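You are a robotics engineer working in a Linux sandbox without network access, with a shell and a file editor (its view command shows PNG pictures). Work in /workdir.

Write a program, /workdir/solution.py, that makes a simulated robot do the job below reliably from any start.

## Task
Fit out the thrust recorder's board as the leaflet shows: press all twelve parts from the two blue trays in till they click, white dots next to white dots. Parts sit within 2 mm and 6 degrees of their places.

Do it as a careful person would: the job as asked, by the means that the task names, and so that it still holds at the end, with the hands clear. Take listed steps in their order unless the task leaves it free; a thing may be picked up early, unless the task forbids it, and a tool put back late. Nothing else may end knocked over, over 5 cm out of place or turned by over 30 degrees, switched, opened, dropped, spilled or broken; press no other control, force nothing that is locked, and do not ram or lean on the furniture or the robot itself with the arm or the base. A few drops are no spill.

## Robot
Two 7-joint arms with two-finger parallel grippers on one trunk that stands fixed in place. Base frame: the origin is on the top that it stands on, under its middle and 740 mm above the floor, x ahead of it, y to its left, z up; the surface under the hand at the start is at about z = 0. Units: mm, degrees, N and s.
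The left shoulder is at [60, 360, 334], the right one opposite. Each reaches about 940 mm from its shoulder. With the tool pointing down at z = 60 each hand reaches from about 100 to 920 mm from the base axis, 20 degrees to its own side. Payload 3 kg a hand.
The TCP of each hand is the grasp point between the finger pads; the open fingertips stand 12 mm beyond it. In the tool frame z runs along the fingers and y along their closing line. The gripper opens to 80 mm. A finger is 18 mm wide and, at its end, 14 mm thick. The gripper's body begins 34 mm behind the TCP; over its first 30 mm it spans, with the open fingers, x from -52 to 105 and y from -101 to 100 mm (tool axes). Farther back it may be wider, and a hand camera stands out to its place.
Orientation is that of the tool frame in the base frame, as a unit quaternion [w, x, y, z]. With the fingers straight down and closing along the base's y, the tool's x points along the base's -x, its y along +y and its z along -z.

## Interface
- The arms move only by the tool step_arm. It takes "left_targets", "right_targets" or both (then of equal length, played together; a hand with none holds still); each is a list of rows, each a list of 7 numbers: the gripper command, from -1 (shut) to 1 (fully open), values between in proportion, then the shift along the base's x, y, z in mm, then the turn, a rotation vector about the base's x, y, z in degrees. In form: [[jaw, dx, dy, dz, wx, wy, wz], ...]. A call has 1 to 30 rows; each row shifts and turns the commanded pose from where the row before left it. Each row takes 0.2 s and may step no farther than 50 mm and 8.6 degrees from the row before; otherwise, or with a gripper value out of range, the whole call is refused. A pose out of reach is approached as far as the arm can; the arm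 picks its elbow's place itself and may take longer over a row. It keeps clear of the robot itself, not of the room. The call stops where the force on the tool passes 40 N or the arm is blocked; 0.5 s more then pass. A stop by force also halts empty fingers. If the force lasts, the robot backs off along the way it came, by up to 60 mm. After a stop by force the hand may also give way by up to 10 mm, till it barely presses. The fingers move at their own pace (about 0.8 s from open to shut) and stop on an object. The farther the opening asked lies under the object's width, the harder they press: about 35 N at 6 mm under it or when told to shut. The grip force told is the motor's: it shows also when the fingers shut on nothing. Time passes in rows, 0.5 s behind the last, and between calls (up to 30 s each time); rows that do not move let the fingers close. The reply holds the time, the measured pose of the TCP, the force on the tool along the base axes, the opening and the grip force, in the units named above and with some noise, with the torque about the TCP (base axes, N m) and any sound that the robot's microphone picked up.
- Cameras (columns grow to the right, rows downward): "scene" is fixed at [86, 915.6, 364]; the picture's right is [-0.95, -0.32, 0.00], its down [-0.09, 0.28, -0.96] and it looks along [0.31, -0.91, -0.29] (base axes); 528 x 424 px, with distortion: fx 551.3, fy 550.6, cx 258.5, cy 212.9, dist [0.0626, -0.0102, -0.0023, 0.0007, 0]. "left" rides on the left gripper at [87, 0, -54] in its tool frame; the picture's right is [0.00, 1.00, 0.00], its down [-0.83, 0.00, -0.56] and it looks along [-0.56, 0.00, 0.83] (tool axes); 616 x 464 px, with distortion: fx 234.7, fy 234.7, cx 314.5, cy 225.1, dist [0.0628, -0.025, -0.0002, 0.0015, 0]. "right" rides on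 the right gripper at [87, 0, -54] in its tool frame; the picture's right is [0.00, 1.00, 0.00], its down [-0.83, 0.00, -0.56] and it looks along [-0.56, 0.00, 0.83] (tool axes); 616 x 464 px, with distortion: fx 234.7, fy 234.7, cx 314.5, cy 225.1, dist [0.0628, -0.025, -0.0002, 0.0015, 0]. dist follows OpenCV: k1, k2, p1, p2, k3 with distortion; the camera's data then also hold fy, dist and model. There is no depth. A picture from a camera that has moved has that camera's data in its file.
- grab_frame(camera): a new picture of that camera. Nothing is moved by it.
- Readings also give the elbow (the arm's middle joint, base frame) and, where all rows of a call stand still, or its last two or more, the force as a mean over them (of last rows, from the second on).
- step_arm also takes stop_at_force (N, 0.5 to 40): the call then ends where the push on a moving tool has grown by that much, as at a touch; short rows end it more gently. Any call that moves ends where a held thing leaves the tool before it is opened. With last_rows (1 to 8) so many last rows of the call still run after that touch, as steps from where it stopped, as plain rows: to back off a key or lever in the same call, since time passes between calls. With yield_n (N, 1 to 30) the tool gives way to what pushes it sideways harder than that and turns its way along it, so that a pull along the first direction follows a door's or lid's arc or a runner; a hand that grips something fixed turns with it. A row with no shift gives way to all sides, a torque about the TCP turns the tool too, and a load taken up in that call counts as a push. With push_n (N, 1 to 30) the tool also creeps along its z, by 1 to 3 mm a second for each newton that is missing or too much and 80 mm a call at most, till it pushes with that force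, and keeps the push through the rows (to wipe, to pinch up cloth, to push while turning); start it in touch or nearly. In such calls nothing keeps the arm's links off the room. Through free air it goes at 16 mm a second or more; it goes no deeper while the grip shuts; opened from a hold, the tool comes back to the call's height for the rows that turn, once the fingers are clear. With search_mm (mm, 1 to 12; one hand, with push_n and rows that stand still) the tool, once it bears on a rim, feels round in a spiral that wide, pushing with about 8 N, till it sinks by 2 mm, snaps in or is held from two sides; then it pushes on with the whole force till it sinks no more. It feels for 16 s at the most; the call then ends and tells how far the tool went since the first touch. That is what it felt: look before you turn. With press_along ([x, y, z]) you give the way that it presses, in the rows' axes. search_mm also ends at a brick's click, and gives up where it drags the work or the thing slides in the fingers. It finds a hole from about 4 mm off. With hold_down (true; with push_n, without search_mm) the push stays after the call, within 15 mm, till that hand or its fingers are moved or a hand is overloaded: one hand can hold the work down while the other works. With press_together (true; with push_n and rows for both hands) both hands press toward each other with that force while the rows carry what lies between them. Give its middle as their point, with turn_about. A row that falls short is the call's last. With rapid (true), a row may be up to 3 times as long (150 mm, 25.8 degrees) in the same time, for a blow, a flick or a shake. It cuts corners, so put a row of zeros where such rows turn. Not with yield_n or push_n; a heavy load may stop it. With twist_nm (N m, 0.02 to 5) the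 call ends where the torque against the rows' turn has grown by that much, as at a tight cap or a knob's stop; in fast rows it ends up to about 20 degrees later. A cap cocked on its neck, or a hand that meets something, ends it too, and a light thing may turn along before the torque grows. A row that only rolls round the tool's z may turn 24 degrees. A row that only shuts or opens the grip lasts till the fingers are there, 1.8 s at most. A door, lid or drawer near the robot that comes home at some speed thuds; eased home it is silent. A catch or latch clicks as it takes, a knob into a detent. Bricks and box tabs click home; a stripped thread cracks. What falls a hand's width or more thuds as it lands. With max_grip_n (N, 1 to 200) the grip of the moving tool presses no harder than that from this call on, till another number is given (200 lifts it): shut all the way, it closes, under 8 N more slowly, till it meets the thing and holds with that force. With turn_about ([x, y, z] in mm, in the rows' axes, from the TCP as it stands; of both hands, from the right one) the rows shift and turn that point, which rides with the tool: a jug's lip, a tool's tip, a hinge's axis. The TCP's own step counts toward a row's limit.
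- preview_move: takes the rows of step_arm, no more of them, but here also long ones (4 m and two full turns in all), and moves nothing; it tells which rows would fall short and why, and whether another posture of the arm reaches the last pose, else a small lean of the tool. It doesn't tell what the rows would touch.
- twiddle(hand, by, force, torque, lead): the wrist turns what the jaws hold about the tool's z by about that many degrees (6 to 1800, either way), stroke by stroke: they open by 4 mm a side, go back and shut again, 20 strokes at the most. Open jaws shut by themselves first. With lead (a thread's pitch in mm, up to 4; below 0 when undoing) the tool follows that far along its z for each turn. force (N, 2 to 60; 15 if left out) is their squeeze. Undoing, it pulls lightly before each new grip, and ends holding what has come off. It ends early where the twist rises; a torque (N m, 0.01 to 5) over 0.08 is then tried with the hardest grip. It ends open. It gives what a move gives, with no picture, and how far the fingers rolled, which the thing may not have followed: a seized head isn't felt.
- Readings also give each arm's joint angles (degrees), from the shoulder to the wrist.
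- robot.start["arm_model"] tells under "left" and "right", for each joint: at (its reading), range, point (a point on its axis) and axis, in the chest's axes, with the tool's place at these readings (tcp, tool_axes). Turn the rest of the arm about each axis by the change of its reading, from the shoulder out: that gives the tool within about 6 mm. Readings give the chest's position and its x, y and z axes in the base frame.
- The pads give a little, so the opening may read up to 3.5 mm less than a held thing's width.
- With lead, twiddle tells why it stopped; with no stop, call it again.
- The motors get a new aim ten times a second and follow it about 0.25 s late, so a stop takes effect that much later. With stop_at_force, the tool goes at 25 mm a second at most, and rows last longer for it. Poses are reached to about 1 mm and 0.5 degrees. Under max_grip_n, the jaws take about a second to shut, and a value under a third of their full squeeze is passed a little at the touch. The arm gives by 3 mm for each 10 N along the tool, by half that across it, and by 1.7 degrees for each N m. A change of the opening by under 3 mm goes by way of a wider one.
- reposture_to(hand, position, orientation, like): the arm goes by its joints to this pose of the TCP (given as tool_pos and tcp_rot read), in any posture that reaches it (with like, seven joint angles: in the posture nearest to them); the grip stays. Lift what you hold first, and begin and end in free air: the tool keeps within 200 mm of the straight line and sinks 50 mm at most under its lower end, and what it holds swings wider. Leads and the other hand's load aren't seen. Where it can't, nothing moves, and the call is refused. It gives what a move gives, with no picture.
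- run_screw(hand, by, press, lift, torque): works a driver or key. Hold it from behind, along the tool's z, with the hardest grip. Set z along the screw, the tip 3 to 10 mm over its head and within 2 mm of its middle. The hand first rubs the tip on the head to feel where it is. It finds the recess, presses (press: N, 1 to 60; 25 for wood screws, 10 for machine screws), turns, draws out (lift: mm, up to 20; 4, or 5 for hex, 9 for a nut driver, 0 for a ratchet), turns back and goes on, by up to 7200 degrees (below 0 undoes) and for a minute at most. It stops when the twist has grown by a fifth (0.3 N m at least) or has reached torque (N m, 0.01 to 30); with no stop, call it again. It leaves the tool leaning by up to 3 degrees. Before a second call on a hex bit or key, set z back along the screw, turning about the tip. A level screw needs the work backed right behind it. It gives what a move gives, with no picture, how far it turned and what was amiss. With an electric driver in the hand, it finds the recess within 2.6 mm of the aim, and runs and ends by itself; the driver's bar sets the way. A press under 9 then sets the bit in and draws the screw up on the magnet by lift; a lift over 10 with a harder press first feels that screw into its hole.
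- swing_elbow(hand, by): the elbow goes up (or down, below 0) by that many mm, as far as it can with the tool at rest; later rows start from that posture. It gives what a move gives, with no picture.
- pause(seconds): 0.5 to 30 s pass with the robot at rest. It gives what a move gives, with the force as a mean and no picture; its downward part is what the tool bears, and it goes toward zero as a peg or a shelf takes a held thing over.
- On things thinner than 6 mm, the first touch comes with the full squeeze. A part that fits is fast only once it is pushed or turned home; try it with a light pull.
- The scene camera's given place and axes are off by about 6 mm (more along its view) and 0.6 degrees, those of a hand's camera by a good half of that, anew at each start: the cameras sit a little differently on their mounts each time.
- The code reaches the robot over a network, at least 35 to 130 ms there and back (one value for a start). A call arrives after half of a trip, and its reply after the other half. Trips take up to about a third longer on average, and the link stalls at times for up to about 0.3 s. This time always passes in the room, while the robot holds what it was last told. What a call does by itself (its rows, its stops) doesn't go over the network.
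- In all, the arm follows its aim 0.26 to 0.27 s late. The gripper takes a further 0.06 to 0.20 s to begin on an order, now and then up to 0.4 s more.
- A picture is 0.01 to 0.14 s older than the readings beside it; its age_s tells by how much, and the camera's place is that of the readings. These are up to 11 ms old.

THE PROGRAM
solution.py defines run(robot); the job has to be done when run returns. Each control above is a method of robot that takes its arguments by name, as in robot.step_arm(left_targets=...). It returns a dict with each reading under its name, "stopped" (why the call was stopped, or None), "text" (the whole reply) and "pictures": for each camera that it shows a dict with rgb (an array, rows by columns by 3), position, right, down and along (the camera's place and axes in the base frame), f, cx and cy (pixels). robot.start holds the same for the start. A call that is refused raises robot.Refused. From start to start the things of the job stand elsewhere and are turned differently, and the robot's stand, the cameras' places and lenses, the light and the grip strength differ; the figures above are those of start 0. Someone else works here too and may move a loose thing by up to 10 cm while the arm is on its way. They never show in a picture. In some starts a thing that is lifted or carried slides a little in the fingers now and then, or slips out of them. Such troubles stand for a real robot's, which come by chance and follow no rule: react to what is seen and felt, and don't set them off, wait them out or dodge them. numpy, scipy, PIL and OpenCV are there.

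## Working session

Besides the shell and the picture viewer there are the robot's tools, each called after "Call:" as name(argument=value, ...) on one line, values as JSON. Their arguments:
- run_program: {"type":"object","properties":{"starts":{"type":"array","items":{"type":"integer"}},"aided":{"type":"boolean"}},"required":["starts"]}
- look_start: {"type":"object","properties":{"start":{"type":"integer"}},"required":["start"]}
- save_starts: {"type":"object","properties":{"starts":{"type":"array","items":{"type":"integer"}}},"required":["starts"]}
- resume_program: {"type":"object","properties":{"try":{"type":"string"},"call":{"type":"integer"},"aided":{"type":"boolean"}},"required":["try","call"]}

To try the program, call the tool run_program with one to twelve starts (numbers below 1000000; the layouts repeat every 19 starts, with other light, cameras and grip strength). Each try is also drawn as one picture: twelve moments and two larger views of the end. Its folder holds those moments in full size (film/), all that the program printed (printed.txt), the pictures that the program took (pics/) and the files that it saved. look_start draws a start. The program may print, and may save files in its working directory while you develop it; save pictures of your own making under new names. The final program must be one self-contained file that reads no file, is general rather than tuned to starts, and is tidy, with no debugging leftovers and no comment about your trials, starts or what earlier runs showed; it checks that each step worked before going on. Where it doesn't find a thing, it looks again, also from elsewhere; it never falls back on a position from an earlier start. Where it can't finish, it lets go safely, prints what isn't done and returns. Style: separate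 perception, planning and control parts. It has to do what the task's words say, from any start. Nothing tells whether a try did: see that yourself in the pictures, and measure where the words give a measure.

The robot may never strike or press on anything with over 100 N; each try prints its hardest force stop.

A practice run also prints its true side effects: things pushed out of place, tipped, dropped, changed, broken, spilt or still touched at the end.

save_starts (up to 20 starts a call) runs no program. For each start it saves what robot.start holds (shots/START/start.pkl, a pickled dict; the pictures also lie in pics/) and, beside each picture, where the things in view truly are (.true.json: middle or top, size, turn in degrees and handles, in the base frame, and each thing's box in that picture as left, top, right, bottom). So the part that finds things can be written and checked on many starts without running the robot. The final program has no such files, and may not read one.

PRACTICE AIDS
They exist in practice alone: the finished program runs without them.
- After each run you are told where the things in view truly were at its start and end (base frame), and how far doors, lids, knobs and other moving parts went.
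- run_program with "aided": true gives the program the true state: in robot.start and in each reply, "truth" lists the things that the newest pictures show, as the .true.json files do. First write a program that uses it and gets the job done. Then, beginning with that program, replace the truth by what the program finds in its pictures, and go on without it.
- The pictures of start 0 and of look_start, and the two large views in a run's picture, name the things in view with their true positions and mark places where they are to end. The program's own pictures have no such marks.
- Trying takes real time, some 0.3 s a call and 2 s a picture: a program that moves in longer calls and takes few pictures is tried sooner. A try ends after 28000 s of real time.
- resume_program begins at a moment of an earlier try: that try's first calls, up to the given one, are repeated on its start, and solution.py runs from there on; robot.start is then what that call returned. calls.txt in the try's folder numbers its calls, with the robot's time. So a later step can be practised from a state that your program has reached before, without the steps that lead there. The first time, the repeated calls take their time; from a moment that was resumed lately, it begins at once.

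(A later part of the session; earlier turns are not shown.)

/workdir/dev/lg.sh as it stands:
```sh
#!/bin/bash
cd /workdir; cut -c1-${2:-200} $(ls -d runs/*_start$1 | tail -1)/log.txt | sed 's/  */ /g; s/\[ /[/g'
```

```bash
cd /workdir; dev/lg.sh 223 200 | head -150
```

```text
 8 layout 14 {'CURRENT': 'y', 'MENU': 'y', 'CLOCK': 'y'}
 8 make_safe done 
 19 search_board 0.34 [365. 91. 0.] -90 
 19 search_board 0.40 [363. 88. 0.] -90 
 49 stop row 15 (right hand): TOUCH
 51 feel_table_height 0.60 
 51 calibrate 6 views [89.49 0.69 -57.62] [-27.13 -26.79 87.68] board [365. 90.05 0.45] -90.1 misfit 1.17 (6s)
 89 stop row 14 (left hand): TOUCH
 91 feel_table_height 0.30 
 91 calibrate 6 views [86.47 -1.38 -53.08] [-26.84 -27.15 87.17] board [364.96 89.86 0.11] -90.0 misfit 1.09 (6s)
 106 swing [2. -2. 2. 133. 2. 84. 3.] off [15. 0. -15. -0. -1. 0. 1.] 
 110 swing [-15. 1. -1. 129. -9. 83. -12.] off [21. 0. -21. 0. 0. -0. -0.] 
 128 follow_board True 0.40 [-0. -0.3 -0.4 -0. ] 
 128 note_all leaflet [512. 81. 0.] trays [[365.0, -165.0], [365.0, 344.0]]
 rela[180, 2] ampl[373, 344] ampl[504, -207] curr[368, -127] knob[222, -16] cloc[202, 102] ampl[474, 176] ampl[469, 126] proc[208, 149] knob[198, 374] disp[428, 369] fuse[474, 53] ampl[356, 335]?
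 132 recognise 1v current module [368.3 -127.6 11.4] y-92 up[-0. 0. 1.] low5.1 s5.0 m0.35 TRUE d[0.3 0.4 1.4] dyaw 0 tilt 0 
 135 recognise 2v current module [368.3 -127.7 10.4] y-92 up[-0. 0. 1.] low4.1 s4.2 m0.37 TRUE d[0.3 0.3 0.4] dyaw 0 tilt 0 
 140 pick right [374.7 -127.9 21.9] y-2 t45 in part [0. 6.4 17.5] open 34 cost 4.2
 141 refit 3v [0.2 0. -0.3 0.2] s4.8 TRUE d[0.5 0.3 0.4] dyaw 0 tilt 0 
 145 ease_in short -0.1 off [0.1 -0.3 0.2] F [0.4 0.5 0.3] 
 147 grip w 25.2/26.0 F [-1.2 0.1 -0.1] 
 153 REFUSED reposture_to it found no way there; nothing moved
 157 ODD REST CURRENT y 31
 165 make_safe done 
 198 follow_board True 0.37 [0.1 -0.6 -0.1 0. ] 
 198 note_all leaflet [512. 76. 0.] trays [[365.0, -165.0], [365.0, 344.0]]
 rela[180, 1] ampl[373, 343] ampl[500, -205] curr[372, -137] knob[222, -16] ampl[474, 175] cloc[202, 101] ampl[469, 127] fuse[474, 52] proc[208, 149] disp[428, 368] knob[198, 373] knob[462, 560]?
 198 ===== CURRENT t=220 cpu=31
 203 recognise 1v current module [371.4 -137.6 10.7] y-1 up[-0. 0. -1.] low4.4 s3.5 m0.00 TRUE d[-0.6 0.4 0.7] dyaw -0 tilt 180 
 206 recognise 2v current module [371.4 -137.6 10.1] y-1 up[-0. 0. -1.] low3.8 s2.9 m0.00 TRUE d[-0.6 0.4 0.1] dyaw -0 tilt 180 
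 212 recognise 3v current module [371.5 -137.6 10.2] y-1 up[-0. 0. -1.] low3.9 s2.5 m0.00 TRUE d[-0.5 0.4 0.2] dyaw -0 tilt 180 
 222 pick right [371.5 -137.6 16.8] y89 t0 in part [0. 0. -0.2] open 34 cost 0.0
 223 refit 1v [0.2 0.3 0. 0.1] s2.9 TRUE d[-0.3 0.7 0.4] dyaw -0 tilt 180 
 229 ease_in short 0.3 off [1.2 -0.4 -0.3] F [0.3 0.6 -0.9] 
 231 grip w 25.0/26.0 F [-0.3 0.1 0.7] 
 234 hand_over [400. 0. 200.] [400. 17.7 200. ] y-90 t90
 241 fit_grip [0. 0. -0.8 0. 0.2 0.1] marks [0, 0] TRUE d[-0.5 -0.5 -0.6] dyaw 1 tilt 90 
 251 fit_offered [0.5 0. -0.1 0.4 -0.4 -0.3] facing 0 dot 742 TRUE d[0.5 -0.6 0.7] dyaw 0 tilt 90 
 253 ease_in short -0.0 off [-0.8 1.2 0. ] F [0.2 -0.1 0.2] 
 255 grip w 16.8/18.0 F [-0.2 -0.1 -0.6] 
 265 fit_grip [-0. -0. -0.6 0. 0.1 0.4] marks [502, -130] TRUE d[0. -0.3 0.2] dyaw -0 tilt 0 
 265 follow_board True 0.35 [-0.2 1. -0.1 -0.1] 
 278 heard: snap
 280 press True h0.6 [408.8 65. 36.3] y-90 t0 7.1/1 5.6/1 5.1/3 4.2/5 3.7/6 2.7/8 2.3/9 0.8/7 0.6/11 0.6/6 side [-0. 0.1] F [-0. -1.] 
 283 refit 1v [0.2 -0.1 0. 0.5] s3.4 TRUE d[-0. -0.1 -0.1] dyaw 0 tilt 0 
 289 recognise 1v knob [221.2 -15.3 7. ] y-3 up[-0. 0. 1.] low-0.3 s5.9 m0.83 TRUE d[0.2 -0.3 -1. ] dyaw 132 tilt 0 
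 292 recognise 2v knob [221. -15.3 7. ] y-11 up[-0. 0. 1.] low-0.3 s3.1 m0.76 TRUE d[0. -0.3 -1. ] dyaw 124 tilt 0 
 292 recognise 2v relay [178.9 1.7 10.4] y-33 up[-0. -0. 1.] low0.2 s5.5 m0.09 TRUE d[-0.1 -0.3 0.4] dyaw -0 tilt 0 
 299 pick left [218. -21.5 22.7] y-116 t50 in part [-1.8 -6.7 22.7] open 25 cost 5.2
 300 refit 3v [0.2 -0. -0.1 -1.5] s5.9 TRUE d[0.3 -0.3 -0.8] dyaw 122 tilt 0 
 302 ease_in short 0.3 off [-0.6 -0.9 -1.2] F [-0.2 -0.4 -0.7] 
 304 grip w 16.7/17.0 F [-0.5 -0.1 0.1] 
 313 ODD REST MENU y 1
 322 make_safe done 
 335 swing [-16. -1. 3. 131. -7. 83. -9.] off [13. -0. -13. 0. -0. -0. 0.] 
 357 follow_board True 0.40 [0.1 -0.7 -0.4 0.2] 
 357 note_all leaflet [512. 78. 0.] trays [[365.0, -165.0], [365.0, 344.0]]
 rela[180, 1] ampl[373, 343] ampl[502, -207] knob[229, -17] ampl[474, 175] ampl[469, 126] cloc[202, 102] proc[208, 148] knob[198, 373] disp[428, 369] fuse[475, 52] ampl[355, 337]? rela[168, 12]? 
 357 ===== MENU t=409 cpu=44
 361 recognise 1v knob [227.8 -16. 10.1] y-3 up[0. -0. 1.] low2.8 s5.6 m0.56 TRUE d[-1.2 -1. 1.1] dyaw -177 tilt 87 
 364 recognise 2v knob [228.5 -16.4 9.9] y-8 up[0. -0. 1.] low2.6 s2.7 m0.47 TRUE d[-0.5 -1.4 0.9] dyaw 178 tilt 87 
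 364 recognise 2v relay [178.9 2.1 10.9] y-34 up[-0. 0. 1.] low0.7 s5.1 m0.07 TRUE d[-0.1 0.1 0.9] dyaw -1 tilt 0 
 368 pick right [228.5 -16.4 15.7] y-248 t0 in part [0. 0. 14.6] open 25 cost 0.0
 369 refit 3v [0.4 0.6 0.5 -0.6] s2.8 TRUE d[-0.1 -0.8 -0.1] dyaw 178 tilt 87 
 372 ease_in short -0.3 off [0.7 -1.4 0.3] F [-0.5 0. -0.8] 
 375 !!! SETBACK in grip the right hand did not get a proper hold of the knob
 381 make_safe done 
 409 swing [-6. 0. 1. 130. -3. 84. -3.] off [15. 0. -15. -0. 0. -0. -0.] 
 416 follow_board True 0.38 [0.1 -0.1 -0.1 -0. ] 
 416 note_all leaflet [510. 81. 0.] trays [[365.0, -165.0], [365.0, 344.0]]
 rela[180, 1] ampl[373, 343] ampl[502, -206] knob[230, -17] cloc[202, 102] ampl[472, 175] ampl[469, 126] proc[208, 148] disp[428, 369] knob[198, 373]? fuse[472, 52] knob[514, 840]? fuse[420, -434
 416 ===== MENU t=471 cpu=54
 421 recognise 1v knob [229.1 -16.1 5. ] y10 up[0. 0. 1.] low-2.3 s5.8 m0.48 TRUE d[-0.9 -1.1 -4. ] dyaw -164 tilt 87 
 428 recognise 2v knob [229.1 -16. 8.7] y-8 up[0. -0. 1.] low1.4 s1.2 m0.58 TRUE d[-0.9 -1. -0.3] dyaw 178 tilt 87 
 428 recognise 2v relay [179. 1.8 10.5] y-34 up[-0. -0. 1.] low0.2 s5.4 m0.07 TRUE d[-0. -0.2 0.5] dyaw -1 tilt 0 
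 431 pick left [229.1 -16. 15.1] y-113 t0 in part [0. 0. 14.6] open 25 cost 0.0
 432 refit 3v [0.3 -0.5 0.5 -1.3] s1.7 TRUE d[-0.6 -1.5 -0.7] dyaw 177 tilt 87 
 438 ease_in short -0.5 off [0.5 -2.1 0.5] F [-0.3 0.5 0.7] 
 440 grip w 16.4/17.0 F [-0.4 0.9 0.7] 
 446 fit_grip [-0. -0. -1.4 -0. 0.1 1.3] marks [0, 0] TRUE d[-1.1 0.5 -0.8] dyaw -177 tilt 85 
 446 follow_board True 0.39 [0. 0.8 -0. -0. ] 
 457 press False h10.9 [321.1 57.6 39. ] y-104 t0 13.1/-0 13.0/0 12.0/1 11.2/1 11.1/3 10.9/7 11.1/2 side [-0.7 0.3] F [0. -0.] 
 458 is_held_down False [0. -0.5 0.1] 
 462 fit_grip [-2.2 0. 0. -0. 0.1 1. ] marks [0, 0] TRUE d[-3.5 -0.1 1. ] dyaw -178 tilt 85 
 462 follow_board True 0.40 [0.1 0. 0.1 0. ] 
 474 press False h9.6 [321.6 59.8 40.5] y-103 t0 12.7/0 11.7/0 10.5/-0 9.9/1 9.9/2 9.8/4 9.6/7 9.7/4 side [-0.3 0.2] F [-1. 0.] 
 475 is_held_down False [0.8 0.1 0. ] 
 479 fit_grip [-0. -0. -1.4 0. 0.1 1.1] marks [0, 0] TRUE d[-1.6 -0.1 -0.7] dyaw -178 tilt 85 
 479 follow_board True 0.39 [-0.2 -0.1 0.1 0.1] 
 486 press False h10.7 [321. 57.5 39.2] y-102 t0 12.3/-0 12.4/0 11.3/-0 10.9/2 10.7/7 11.0/0 side [0.2 -0.6] F [1. -0.] 
 487 is_held_down False [-0.4 0.2 -0.1] 
 488 !!! SETBACK in seat the knob does not go in as it is held
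 491 fit_grip [0. 0.2 0.2 -0. 0. 0.9] marks [0, 0] TRUE d[-1.2 0.6 -0.3] dyaw -180 tilt 85 
 493 stop row 7 (left hand): TOUCH
 495 put_down [250. 60. 9.] 
 501 make_safe done 
 534 follow_board True 0.38 [-0.1 -0.5 -0.4 -0.1] 
 534 note_all leaflet [512. 78. 0.] trays [[365.0, -165.0], [365.0, 344.0]]
 rela[180, 1] ampl[373, 343] ampl[502, -207] knob[250, 58] ampl[474, 175] fuse[475, 51] cloc[202, 102] ampl[469, 126] proc[208, 148] knob[198, 373] disp[432, 369] ampl[355, 337]? rela[168, 12]? a
 534 ===== MENU t=606 cpu=66
 538 recognise 1v knob [249.2 59.1 11.9] y16 up[-0. -0. 1.] low4.6 s5.4 m0.52 TRUE d[-0.8 -0.9 2.9] dyaw -160 tilt 87 
 541 recognise 2v knob [249.6 59.2 9. ] y13 up[0. -0. 1.] low1.7 s2.0 m0.55 TRUE d[-0.4 -0.8 0. ] dyaw -163 tilt 87 
 541 recognise 2v clock module [201.1 102.3 7.1] y-3 up[0. -0. 1.] low0.8 s3.7 m0.17 TRUE d[0.1 0.3 1.1] dyaw -1 tilt 0 
 544 pick right [249.6 59.2 15.4] y-257 t0 in part [0. 0. 14.6] open 25 cost 0.0
 545 refit 3v [0.4 0.7 0.4 -2.7] s2.8 TRUE d[-0.1 -0.1 -0.5] dyaw -165 tilt 87 
 551 ease_in short 0.3 off [1.2 -0. -0.3] F [-0.7 -0.1 0. ] 
 553 grip w 16.6/17.0 F [-0.4 1.2 0. ] 
 559 fit_grip [-0. 0.2 -4.4 -0.1 0. -0.1] marks [0, 0] TRUE d[2. 0.6 -2.5] dyaw 174 tilt 88 
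 559 follow_board True 0.46 [-0.1 0.3 0. -0. ] 
 562 fit_grip [-0. -0.1 0.1 -0.1 0.1 -0.2] marks [0, 0] TRUE d[2. 0.1 -2.3] dyaw 173 tilt 88 
 562 follow_board True 0.45 [0.4 0.3 0.1 -0. ] 
 569 press False h11.9 [321. 55.9 37.1] y90 t0 12.2/2 12.1/3 12.1/3 12.0/5 11.9/8 12.0/3 side [0.6 -0.8] F [0. -1.] 
 570 is_held_down False [0.1 -0.1 0.5] 
 574 fit_grip [-0. 0.2 -5. -0.1 0. -0.1] marks [0, 0] TRUE d[2.4 0.1 -3. ] dyaw 171 tilt 86 
 574 follow_board True 0.46 [0.1 -0.4 -0. 0. ] 
 577 fit_grip [-0. -0.1 0. -0.1 0. -0. ] marks [0, 0] TRUE d[1.9 0.1 -2.4] dyaw 171 tilt 86 
 577 follow_board True 0.45 [-0. 0.1 -0. -0. ] 
 587 press False h12.8 [321. 57.1 36.3] y89 t0 12.7/2 12.6/6 12.6/6 12.8/8 12.9/5 side [-0.4 -1.5] F [2. 0.] 
 588 is_held_down False [-0.3 0. -0.7] 
 592 fit_grip [-0. 0.2 -5.1 -0. 0. -0.2] marks [0, 0] TRUE d[1.9 0.3 -2.1] dyaw 172 tilt 87 
 592 follow_board True 0.46 [-0.4 0.2 -0. 0. ] 
 595 fit_grip [-0. -0.1 0. -0. 0. -0.1] marks [0, 0] TRUE d[2.2 -0.3 -2.6] dyaw 172 tilt 86 
 595 follow_board True 0.44 [0.2 0.2 -0. 0. ] 
 605 press False h12.6 [320.9 54.4 36.2] y89 t0 12.8/3 12.8/3 12.7/4 12.6/6 12.7/6 side [-1.4 -0. ] F [1. -1.] 
 606 is_held_down False [0.3 -0.5 0.3] 
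 607 !!! SETBACK in seat the knob does not go in as it is held
 610 fit_grip [-0. -0. 0.1 0. 0. 0.1] marks [0, 0] TRUE d[1.6 0.3 -2.3] dyaw 171 tilt 86 
 612 stop row 6 (right hand): TOUCH
 614 put_down [250. 61. 11.] 
 620 make_safe done 
 648 swing [2. -2. 2. 133. 2. 84. 3.] off [16. 0. -15. -0. -0. 0. 1.] 
 652 swing [-15. 1. -1. 129. -9. 83. -12.] off [22. -0. -22. 0. 0. -0. -0.] 
 655 follow_board True 0.42 [0.2 -1. -0. 0.1] 
 655 note_all leaflet [510. 79. 0.] trays [[365.0, -166.0], [365.0, 344.0]]
 rela[180, 1] ampl[373, 343] ampl[504, -208] knob[250, 61] cloc[202, 101] ampl[474, 175] ampl[469, 125] proc[208, 148] knob[198, 373] disp[428, 368] fuse[474, 53] ampl[355, 337]? rela[168, 11]? a
 655 ===== MENU t=742 cpu=79
 659 recognise 1v knob [250.1 61.5 4.7] y24 up[0. 0. 1.] low-2.6 s5.5 m0.48 TRUE d[0.1 -1.5 -4.3] dyaw -163 tilt 87 
 663 recognise 2v knob [249.9 61.6 8.8] y3 up[0. -0. 1.] low1.5 s1.8 m0.52 TRUE d[-0.1 -1.4 -0.2] dyaw 176 tilt 87 
 663 recognise 2v clock module [200.7 102.4 6.1] y-3 up[-0. -0. 1.] low-0.1 s4.5 m0.23 TRUE d[-0.3 0.4 0.1] dyaw -1 tilt 0 
 666 pick left [249.9 61.6 15.1] y-102 t0 in part [0. 0. 14.6] open 25 cost 0.0
 667 refit 3v [0.3 -0.1 0.1 -0.2] s1.8 TRUE d[0.2 -1.6 -1. ] dyaw 176 tilt 87 
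 673 ease_in short -1.0 off [-0. -0.4 1. ] F [0.1 0.1 0.4] 
 675 grip w 16.8/17.0 F [-0.2 0. 0.4] 
 681 fit_grip [-0. 0.4 -0. 0. 0.1 -0.8] marks [0, 0] TRUE d[-3.4 0.5 0. ] dyaw -167 tilt 88 
 681 follow_board True 0.43 [-0.3 0.8 -0.1 -0. ] 
 691 press False h9.9 [320.4 57. 39.7] y-91 t0 12.0/1 11.2/0 11.2/0 10.2/-0 10.1/3 10.0/5 10.0/5 9.9/8 10.0/2 side [-0.3 0.6] F [0. -2.] 
 692 is_held_down False [0.1 -0.2 0.8] 
 696 fit_grip [0. 0.4 0.2 0. 0.1 -0.8] marks [0, 0] TRUE d[-3.1 0.9 1. ] dyaw -166 tilt 88 
 696 follow_board True 0.43 [0.1 0.1 -0. -0. ] 
 707 press False h9.6 [321.8 57.2 40. ] y-92 t0 12.2/-1 10.9/0 10.0/-0 9.7/0 9.5/2 9.4/5 9.8/5 9.6/8 9.8/3 side [-0.4 -0.2] F [0. 0.] 
```

```bash
cd /workdir; cat src/a_head.py src/b_shape.py src/c_things.py
```

```text
"""Fits out the thrust recorder's board: finds the twelve parts, turns them pins-down and presses them in.

The file has four parts: knowledge of the things, perception, planning and control. Units are mm, degrees and N.
"""
import collections
import copy
import functools
import itertools

import cv2
import numpy as np
from scipy.optimize import least_squares
from scipy.spatial.transform import Rotation

# ======================================================================================================================
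# Geometry
# ======================================================================================================================

X, Y, Z = np.eye(3)


def first(pair):
    return pair[0]


def rot(vector):
    """Rotation matrix of a rotation vector in degrees."""
    return cv2.Rodrigues(np.radians(np.asarray(vector, float)))[0]


def rotvec(matrix):
    """Rotation vector, in degrees, of a rotation matrix."""
    return Rotation.from_matrix(matrix).as_rotvec(degrees=True)


def norm(vector):
    return float(np.linalg.norm(vector))


def unit(vector):
    return np.asarray(vector, float) / max(norm(vector), 1e-9)


def angle_between(a, b):
    return float(np.degrees(np.arccos(np.clip(unit(a) @ unit(b), -1, 1))))


def heading(vector):
    """Direction of a vector as seen from above."""
    return float(np.degrees(np.arctan2(vector[1], vector[0])))


def wrap(angle):
    return (angle + 180) % 360 - 180


def skew(v):
    return np.array([[0, -v[2], v[1]], [v[2], 0, -v[0]], [-v[1], v[0], 0.]])


def least_turn(a, b):
    """The smallest rotation that takes direction a to direction b."""
    return rot(unit(np.cross(a, b)) * angle_between(a, b))


class Pose:
    """A rigid placement. `a @ b` chains two of them, `a(points)` maps points."""

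    def __init__(self, p=(0, 0, 0), R=np.eye(3)):
        self.p, self.R = np.array(p, float), np.array(R, float)

    def __matmul__(self, other):
        return Pose(self(other.p), self.R @ other.R)

    def __call__(self, points):
        return np.asarray(points, float) @ self.R.T + self.p

    def inv(self):
        return Pose(-self.p @ self.R, self.R.T)

    def shifted(self, shift):
        return Pose(self.p + shift, self.R)

    def nudged(self, twist):
        """Shifted by twist[:3] and turned about its own origin by twist[3:], both in the outer axes."""
        return Pose(self.p + twist[:3], rot(twist[3:]) @ self.R)

    def twist_to(self, other):
        return np.r_[other.p - self.p, rotvec(other.R @ self.R.T)]

    def at_height(self, z):
        return Pose([self.p[0], self.p[1], z], self.R)


# ======================================================================================================================
# The things: shapes of the parts, the board and the hands
# ======================================================================================================================

class Solid:
    """A convex piece of a shape. Each face is (corners, normal, shade); faces of one shade share their colour."""

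    def __init__(self, material, faces):
        self.faces = [(np.array(c, float), np.array(n, float), (material, shade)) for c, n, shade in faces]
        corners = np.vstack([face[0] for face in self.faces])
        self.low, self.high = corners.min(0), corners.max(0)

    def mark(self, material, corners, normal):
        """Paints a flat patch on one of the faces."""
        self.faces.append((np.array(corners, float), np.array(normal, float), (material, 'mark')))
        return self

    def shifted(self, shift):
        moved = copy.copy(self)
        moved.faces = [(corners + shift, normal, shade) for corners, normal, shade in self.faces]
        moved.low, moved.high = self.low + shift, self.high + shift
        return moved


def rectangle(centre, a, b):
    return [np.add(centre, i * np.asarray(a) + j * np.asarray(b)) for i, j in ((-1, -1), (1, -1), (1, 1), (-1, 1))]


def circle(x, y, z, radius, count=12):
    turn = np.arange(count) * 2 * np.pi / count
    radius *= 1 + 3.3 / count ** 2
    return np.c_[x + radius * np.cos(turn), y + radius * np.sin(turn), np.full(count, float(z))]


def block(material, x, y, length, width, z0, z1, plain=False):
    centre, half = np.array([x, y, (z0 + z1) / 2]), np.diag([length, width, z1 - z0]) / 2
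    return Solid(material, [(rectangle(centre + sign * half[k], half[k - 1], half[k - 2]), sign * np.eye(3)[k],
                             '' if plain else '-+'[sign > 0] + 'xyz'[k]) for k in range(3) for sign in (-1, 1)])


def drum(material, x, y, radius, z0, z1, count=16):
    low, high = circle(x, y, z0, radius, count), circle(x, y, z1, radius, count)
    faces = [([low[k - 1], low[k], high[k], high[k - 1]], unit(low[k - 1] + low[k] - 2 * low.mean(0)), f'side{k // 2}')
             for k in range(count)]
    return Solid(material, faces + [(low, -Z, '-z'), (high, Z, '+z')])


class Shape:
    """A set of solids that can be drawn as a picture of shade numbers."""

    def __init__(self, solids):
        self.solids = solids
        faces = [(k, *face) for k, solid in enumerate(solids) for face in solid.faces]
        self.shades = sorted({face[3] for face in faces})
        self.materials = [shade[0] for shade in self.shades]
        self.corners = np.vstack([face[1] for face in faces])
        ends = np.cumsum([len(face[1]) for face in faces])
        self.spans = list(zip(np.r_[0, ends[:-1]], ends))
        self.solid_of = np.array([face[0] for face in faces])
        self.normals = np.array([face[2] for face in faces])
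        self.offsets = np.array([face[1][0] @ face[2] for face in faces])
        self.shade_of = [self.shades.index(face[3]) + 1 for face in faces]
        self.low = np.array([solid.low for solid in solids])
        self.high = np.array([solid.high for solid in solids])
        self.bounds = np.array([self.low.min(0), self.high.max(0)])
        self.box = np.array(list(itertools.product(*self.bounds.T)))
        self.middle = self.bounds.mean(0)

    def faces_toward(self, eye):
        """The faces that an eye at this place sees from the front, the farthest first."""
        level = np.maximum(abs(self.low[:, 2] - eye[2]), abs(self.high[:, 2] - eye[2]))
        gap = np.linalg.norm(np.maximum(0, np.maximum(self.low - eye, eye - self.high))[:, :2], axis=1)
        rank = np.argsort(np.lexsort((-gap, -level.round(1))))
        front = np.flatnonzero(self.normals @ eye > self.offsets)
        return front[np.argsort(rank[self.solid_of[front]], kind='stable')]

    def draw(self, pixels, eye, size, fine=1):
        """Shade numbers (0 for nothing) on a canvas `fine` times as fine as the pixels that the corners fall on."""
        canvas = np.zeros((size[0] * fine, size[1] * fine), np.uint8)
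        points = np.round(((pixels + .5) * fine - .5) * 16).astype(np.int32)
        for face in self.faces_toward(eye):
            start, end = self.spans[face]
            cv2.fillConvexPoly(canvas, points[start:end], self.shade_of[face], cv2.LINE_8, 4)
        return canvas


# A part's frame: z up from the tips of its pins, x along its length, and its white dot toward -x, -y.
# The board's frame: z up from the table, x and y to the right and up as in the leaflet's picture from above.

PIN_LENGTH, BUZZER_DOT = 5., np.array([-3.37, -3.13, 0])
DECK_Z, SOCKET_Z, SHAFT_Z = 18., 24.5, 36.
MOST_TURN = 6.  # of a part in its socket
BOARD_SIZE = np.array([216., 146.])
TRAY_SIZE, TRAY_FLOOR_Z, TRAY_RIM_Z, TRAY_RIM_WIDTH = 220., 4., 14., 4.
FINGER_REACH, FINGER_WIDTH, FINGER_THICKNESS, FULL_OPENING = 12., 18., 14., 80.


class Kind:
    """A kind of part. `body` is the box that the fingers hold, `key` the turn after which it fits again."""

    def __init__(self, name, colour, solids, body, key=360, is_round=False, seat_z=SOCKET_Z - PIN_LENGTH):
        self.name, self.colour, self.shape = name, colour, Shape(solids)
        length, width, z0, z1 = body
        self.body = np.array([[-length / 2, -width / 2, z0], [length / 2, width / 2, z1]])
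        self.key, self.is_round, self.seat_z = key, is_round, seat_z
        self.height = self.shape.bounds[1, 2]
        self.height_in_the_middle = max(solid.high[2] for solid in solids if solid.low[0] < 8 and solid.high[0] > -8)
        self.radius = norm(np.ptp(self.shape.bounds, axis=0)) / 2
        self.is_flat = z1 - z0 < 3
        self.pins = [(solid.low + solid.high) / 2 for solid in solids if solid.faces[0][2][0] == 'pin']

    def spins(self):
        """The turns about its own axis after which the part looks and fits the same."""
        return [rot(Z * turn) for turn in range(0, 360, self.key)]

    def turn_between(self, one, two):
        return min(norm(rotvec(one.R @ spin @ two.R.T)) for spin in self.spins())

    def turn_of_outline(self, one, two):
        """As turn_between, but a round part's turn about its own axis doesn't count."""
        return angle_between(one.R[:, 2], two.R[:, 2]) if self.is_round else self.turn_between(one, two)


def pins(count, pitch, rows):
    return [block('pin', (k - (count - 1) / 2) * pitch, y, .7, .7, 0, PIN_LENGTH, plain=True)
            for k in range(count) for y in rows]


def dotted(solid, x, y, rise=0.):
    return solid.mark('dot', circle(x, y, solid.high[2] + rise, 1.75), Z)


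def module(name, colour, length, width, pin_count, fittings):
    rows = (2.5 - width / 2, width / 2 - 2.5)
    solids = pins(pin_count, 2.54, rows)
    solids += [block('black', 0, y, length - 5, 2.5, PIN_LENGTH, 7.5, plain=True) for y in rows]
    solids += [dotted(block(colour, 0, 0, length - .1, width - .1, 7.5, 9.1), 2.4 - length / 2, 2.3 - width / 2)]
    solids += [block(material, x, 0, a, b, 9.1, 9.1 + rise) for material, x, a, b, rise in fittings]
    return Kind(name, colour, solids, (length, width, 7.5, 9.1))


def buzzer_body():
    return dotted(drum('black', 0, 0, 6.8, 5.3, 14.9), *BUZZER_DOT[:2], .45).mark('metal', circle(0, 0, 15, 1.2), Z)


def plug_body():
    body = dotted(block('green', 0, 0, 20.8, 11.6, 5, 19.8), -8.1, -3.6)
    for x in (np.arange(4) - 1.5) * 5.1:
        body.mark('green', circle(x, 1.4, 19.8, 1.9), Z)
        body.mark('hole', rectangle([x, -5.8, 10.9], 1.55 * X, 2.15 * Z), -Y)
    return body


AMPLIFIER = module('amplifier', 'green', 30, 20, 9, [('black', 0, 10, 5.1, 1.6), ('tan', 10, 3.1, 6, 1.5)])
CURRENT = module('current module', 'red', 26, 18, 8, [('black', 2, 10.4, 8.2, 3.5), ('metal', 10, 3, 8, 1.8)])
CLOCK = module('clock module', 'purple', 24, 22, 7, [('metal', 2, 13.1, 11.9, 3.4)])
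DISPLAY = module('display', 'teal', 42, 26, 14, [('glass', 1.6, 33.5, 15.7, 2.3)])
PROCESSOR = module('processor', 'blue', 44, 19, 15,
                   [('metal', -17.8, 8, 7.6, 3.8), ('black', 2.9, 7, 7, 1.2), ('white', 12.9, 4, 5, 2)])
RELAY = Kind('relay', 'orange', pins(3, 6.2, (-5.4, 5.4)) + [dotted(block('orange', 0, 0, 18.8, 15.4, 5.5, 20.4), -6.4, -4.9)],
             (19, 15.5, 5.5, 20.5))
BUZZER = Kind('buzzer', 'black', pins(2, 6.2, (0,)) + [buzzer_body()], (14, 14, 5, 15), is_round=True)
PLUG = Kind('terminal plug', 'green', pins(4, 5.1, (0,)) + [plug_body()], (21, 12, 5, 20))
FUSE = Kind('fuse', 'yellow', [block('metal', x, 0, 4.7, .8, 0, 5.5, plain=True) for x in (-4.7, 4.7)]
            + [block('yellow', 0, 0, 18.3, 3.6, 5.5, 15.3), block('yellow', 0, 0, 19, 5, 15.3, 17.2)],
            (19, 5, 5.5, 17.2), key=180)
KNOB = Kind('knob', 'metal', [drum('ribs', 0, 0, 8.5, 0, 12.6), drum('cap', 0, 0, 8.1, 12.6, 14.6)],
            (17, 17, 0, 14.6), key=15, is_round=True, seat_z=26.)
KINDS = (AMPLIFIER, CURRENT, FUSE, CLOCK, PROCESSOR, RELAY, BUZZER, DISPLAY, PLUG, KNOB)


class Socket:
    """A place on the board: `shape` is what stands there, `seat` the pose of the part once it is home."""

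    def __init__(self, label, kind, x, y, material=None, length=0., rows=(0,), dot=None):
        self.label, self.kind, self.seat = label, kind, Pose([x, y, kind.seat_z])
        if material is None:
            solids = [block('metal', x, y, 12, 12, DECK_Z, SOCKET_Z), drum('metal', x, y, 3, SOCKET_Z, 34.5, 12)]
        else:
            solids = [block(material, x, y + row, length, 4.85, DECK_Z, SOCKET_Z).mark(
                'gold', rectangle([x, y + row, SOCKET_Z], (length / 2 - 2.4) * X, Y), Z) for row in rows]
        if dot:
            solids.append(Solid('white', [(circle(x - dot[0], y - dot[1], DECK_Z, 1.75), Z, 'mark')]))
        self.shape = Shape(solids)
        self.fitted = Shape([solid for solid in solids if solid.high[2] <= SOCKET_Z]
                            + [solid.shifted(self.seat.p) for solid in kind.shape.solids if solid.high[2] > 5.6])


def double_socket(label, kind, x, y):
    length, width = np.ceil(2 * kind.body[1, :2])
    return Socket(label, kind, x, y, 'black', length - 1.6, (2.5 - width / 2, width / 2 - 2.5),
                  (length / 2 + 3, width / 2 + 1))


SOCKETS = (  # in the order of the leaflet's steps
    double_socket('THRUST', AMPLIFIER, -68, 44),
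    double_socket('TORQUE', AMPLIFIER, -22, 44),
    Socket('FUSE', FUSE, 70, 44, 'white', 19),
    double_socket('CURRENT', CURRENT, 24, 44),
    double_socket('CLOCK', CLOCK, -14, 0),
    double_socket('CPU', PROCESSOR, -66, 0),
    double_socket('RELAY', RELAY, 30, 0),
    Socket('BUZZER', BUZZER, -6, -44, 'black', 11.4, dot=(8, 7)),
    double_socket('DISPLAY', DISPLAY, -60, -44),
    Socket('MOTOR', PLUG, 74, 0, 'green', 20.4, dot=(13.5, 7)),
    Socket('POWER', PLUG, 74, -44, 'green', 20.4, dot=(13.5, 7)),
    Socket('MENU', KNOB, 33, -44),
)
DECK = Shape([block('deck', 0, 0, 208, 138, 16.4, DECK_Z)])
BOARD_BASE = Shape([block('metal', 0, 0, *BOARD_SIZE, 0, DECK_Z)])
TRAY = Shape([block('tray', 0, 0, TRAY_SIZE, TRAY_SIZE, 0, TRAY_FLOOR_Z)]
             + [block('tray', *(axis * sign * (TRAY_SIZE - TRAY_RIM_WIDTH) / 2),
                      *(TRAY_SIZE - axis * (TRAY_SIZE - TRAY_RIM_WIDTH)), TRAY_FLOOR_Z, TRAY_RIM_Z)
                for axis in np.eye(2) for sign in (1, -1)])
TRAY_STANDS = (Shape([block('tray', 60 * sign, 42 * sign, 24, 9, TRAY_FLOOR_Z, 11.5) for sign in (1, -1)]),
               Shape([block('tray', 60 * sign, -42 * sign, 9, 24, TRAY_FLOOR_Z, 11.5) for sign in (1, -1)]))
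LEAFLET_WIDTH, LEAFLET_DEPTH, LEAFLET_LEAN = 420., 193., Pose(R=rot(Y * 31))
LEAFLET = Shape([block('white', 90, 0, 180, LEAFLET_WIDTH, 0, 310)])


def finger_solids(opening):
    """The two fingers in the tool's frame: tip, middle and root."""
    pieces = ((0, FINGER_THICKNESS, FINGER_WIDTH, -9, FINGER_REACH), (6, 21, 20, -22, -9), (8, 28, 22, -36, -22))
    return [block('hand', 0, side * (opening / 2 + (inner + outer) / 2), width, outer - inner, z0, z1)
            for side in (-1, 1) for inner, outer, width, z0, z1 in pieces]


HAND_SOLIDS = [block('hand', 0, 0, 42, 204, -108, -34), block('hand', -36, 0, 32, 36, -84, -37),
               block('hand', 97, 0, 36, 34, -82, -46), block('hand', 52, 0, 60, 12, -102, -70)]
WRIST_SOLIDS = [block('hand', 0, 0, 100, 100, -270, -108)]


class Paint:
    """How a material looks: its usual colour, how much shading changes it, and how much white glare it may add."""

    def __init__(self, colour, shading=.25, glare=.05, tint=.07):
        self.colour = np.array(colour, np.float32)
        spread = shading ** 2 * np.outer(colour, colour) + glare ** 2 + np.diag((tint * self.colour) ** 2 + .015 ** 2)
        self.root = np.linalg.cholesky(np.linalg.inv(spread)).astype(np.float32)

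    def likelihood(self, image):
        return np.exp(-.5 * (((image - self.colour) @ self.root) ** 2).sum(-1)) * np.prod(np.diag(self.root)) / 15.75


WOOD_HUE = np.float32([1.32, 1, .65])
PAINTS = {
    'white': Paint((.9, .88, .85), .2, .02, .05), 'dot': Paint((.9, .88, .85), .25, .02, .05),
    'metal': Paint((.74, .71, .7), .1, .24, .04),
    'cap': Paint((.71, .68, .64), .05, .22, .03), 'ribs': Paint((.33, .28, .23), .3, .05, .2),
    'black': Paint((.22, .21, .2), .05, .08, .07), 'glass': Paint((.16, .16, .17), .05, .12, .03),
    'pin': Paint((.5, .42, .28), .35, .07, .15), 'hole': Paint((.18, .27, .18), .4, .04, .12),
    'gold': Paint((.36, .33, .24), .33, .07, .2), 'tan': Paint((.64, .53, .35), .19, .04, .04),
    'green': Paint((.29, .54, .33), .2, .08, .05), 'red': Paint((.62, .27, .25), .2, .15, .03),
    'blue': Paint((.26, .34, .59), .17, .08, .03), 'purple': Paint((.39, .29, .49), .15, .09, .05),
    'teal': Paint((.27, .5, .49), .23, .13, .03), 'orange': Paint((.84, .44, .24), .24, .1, .03),
    'yellow': Paint((.86, .72, .23), .25, .13, .03), 'deck': Paint((.47, .32, .22), .2, .06, .04),
    'tray': Paint((.52, .64, .73), .2, .07, .02), 'wood': Paint((.62, .47, .31), .2, .05, .02),
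}
```

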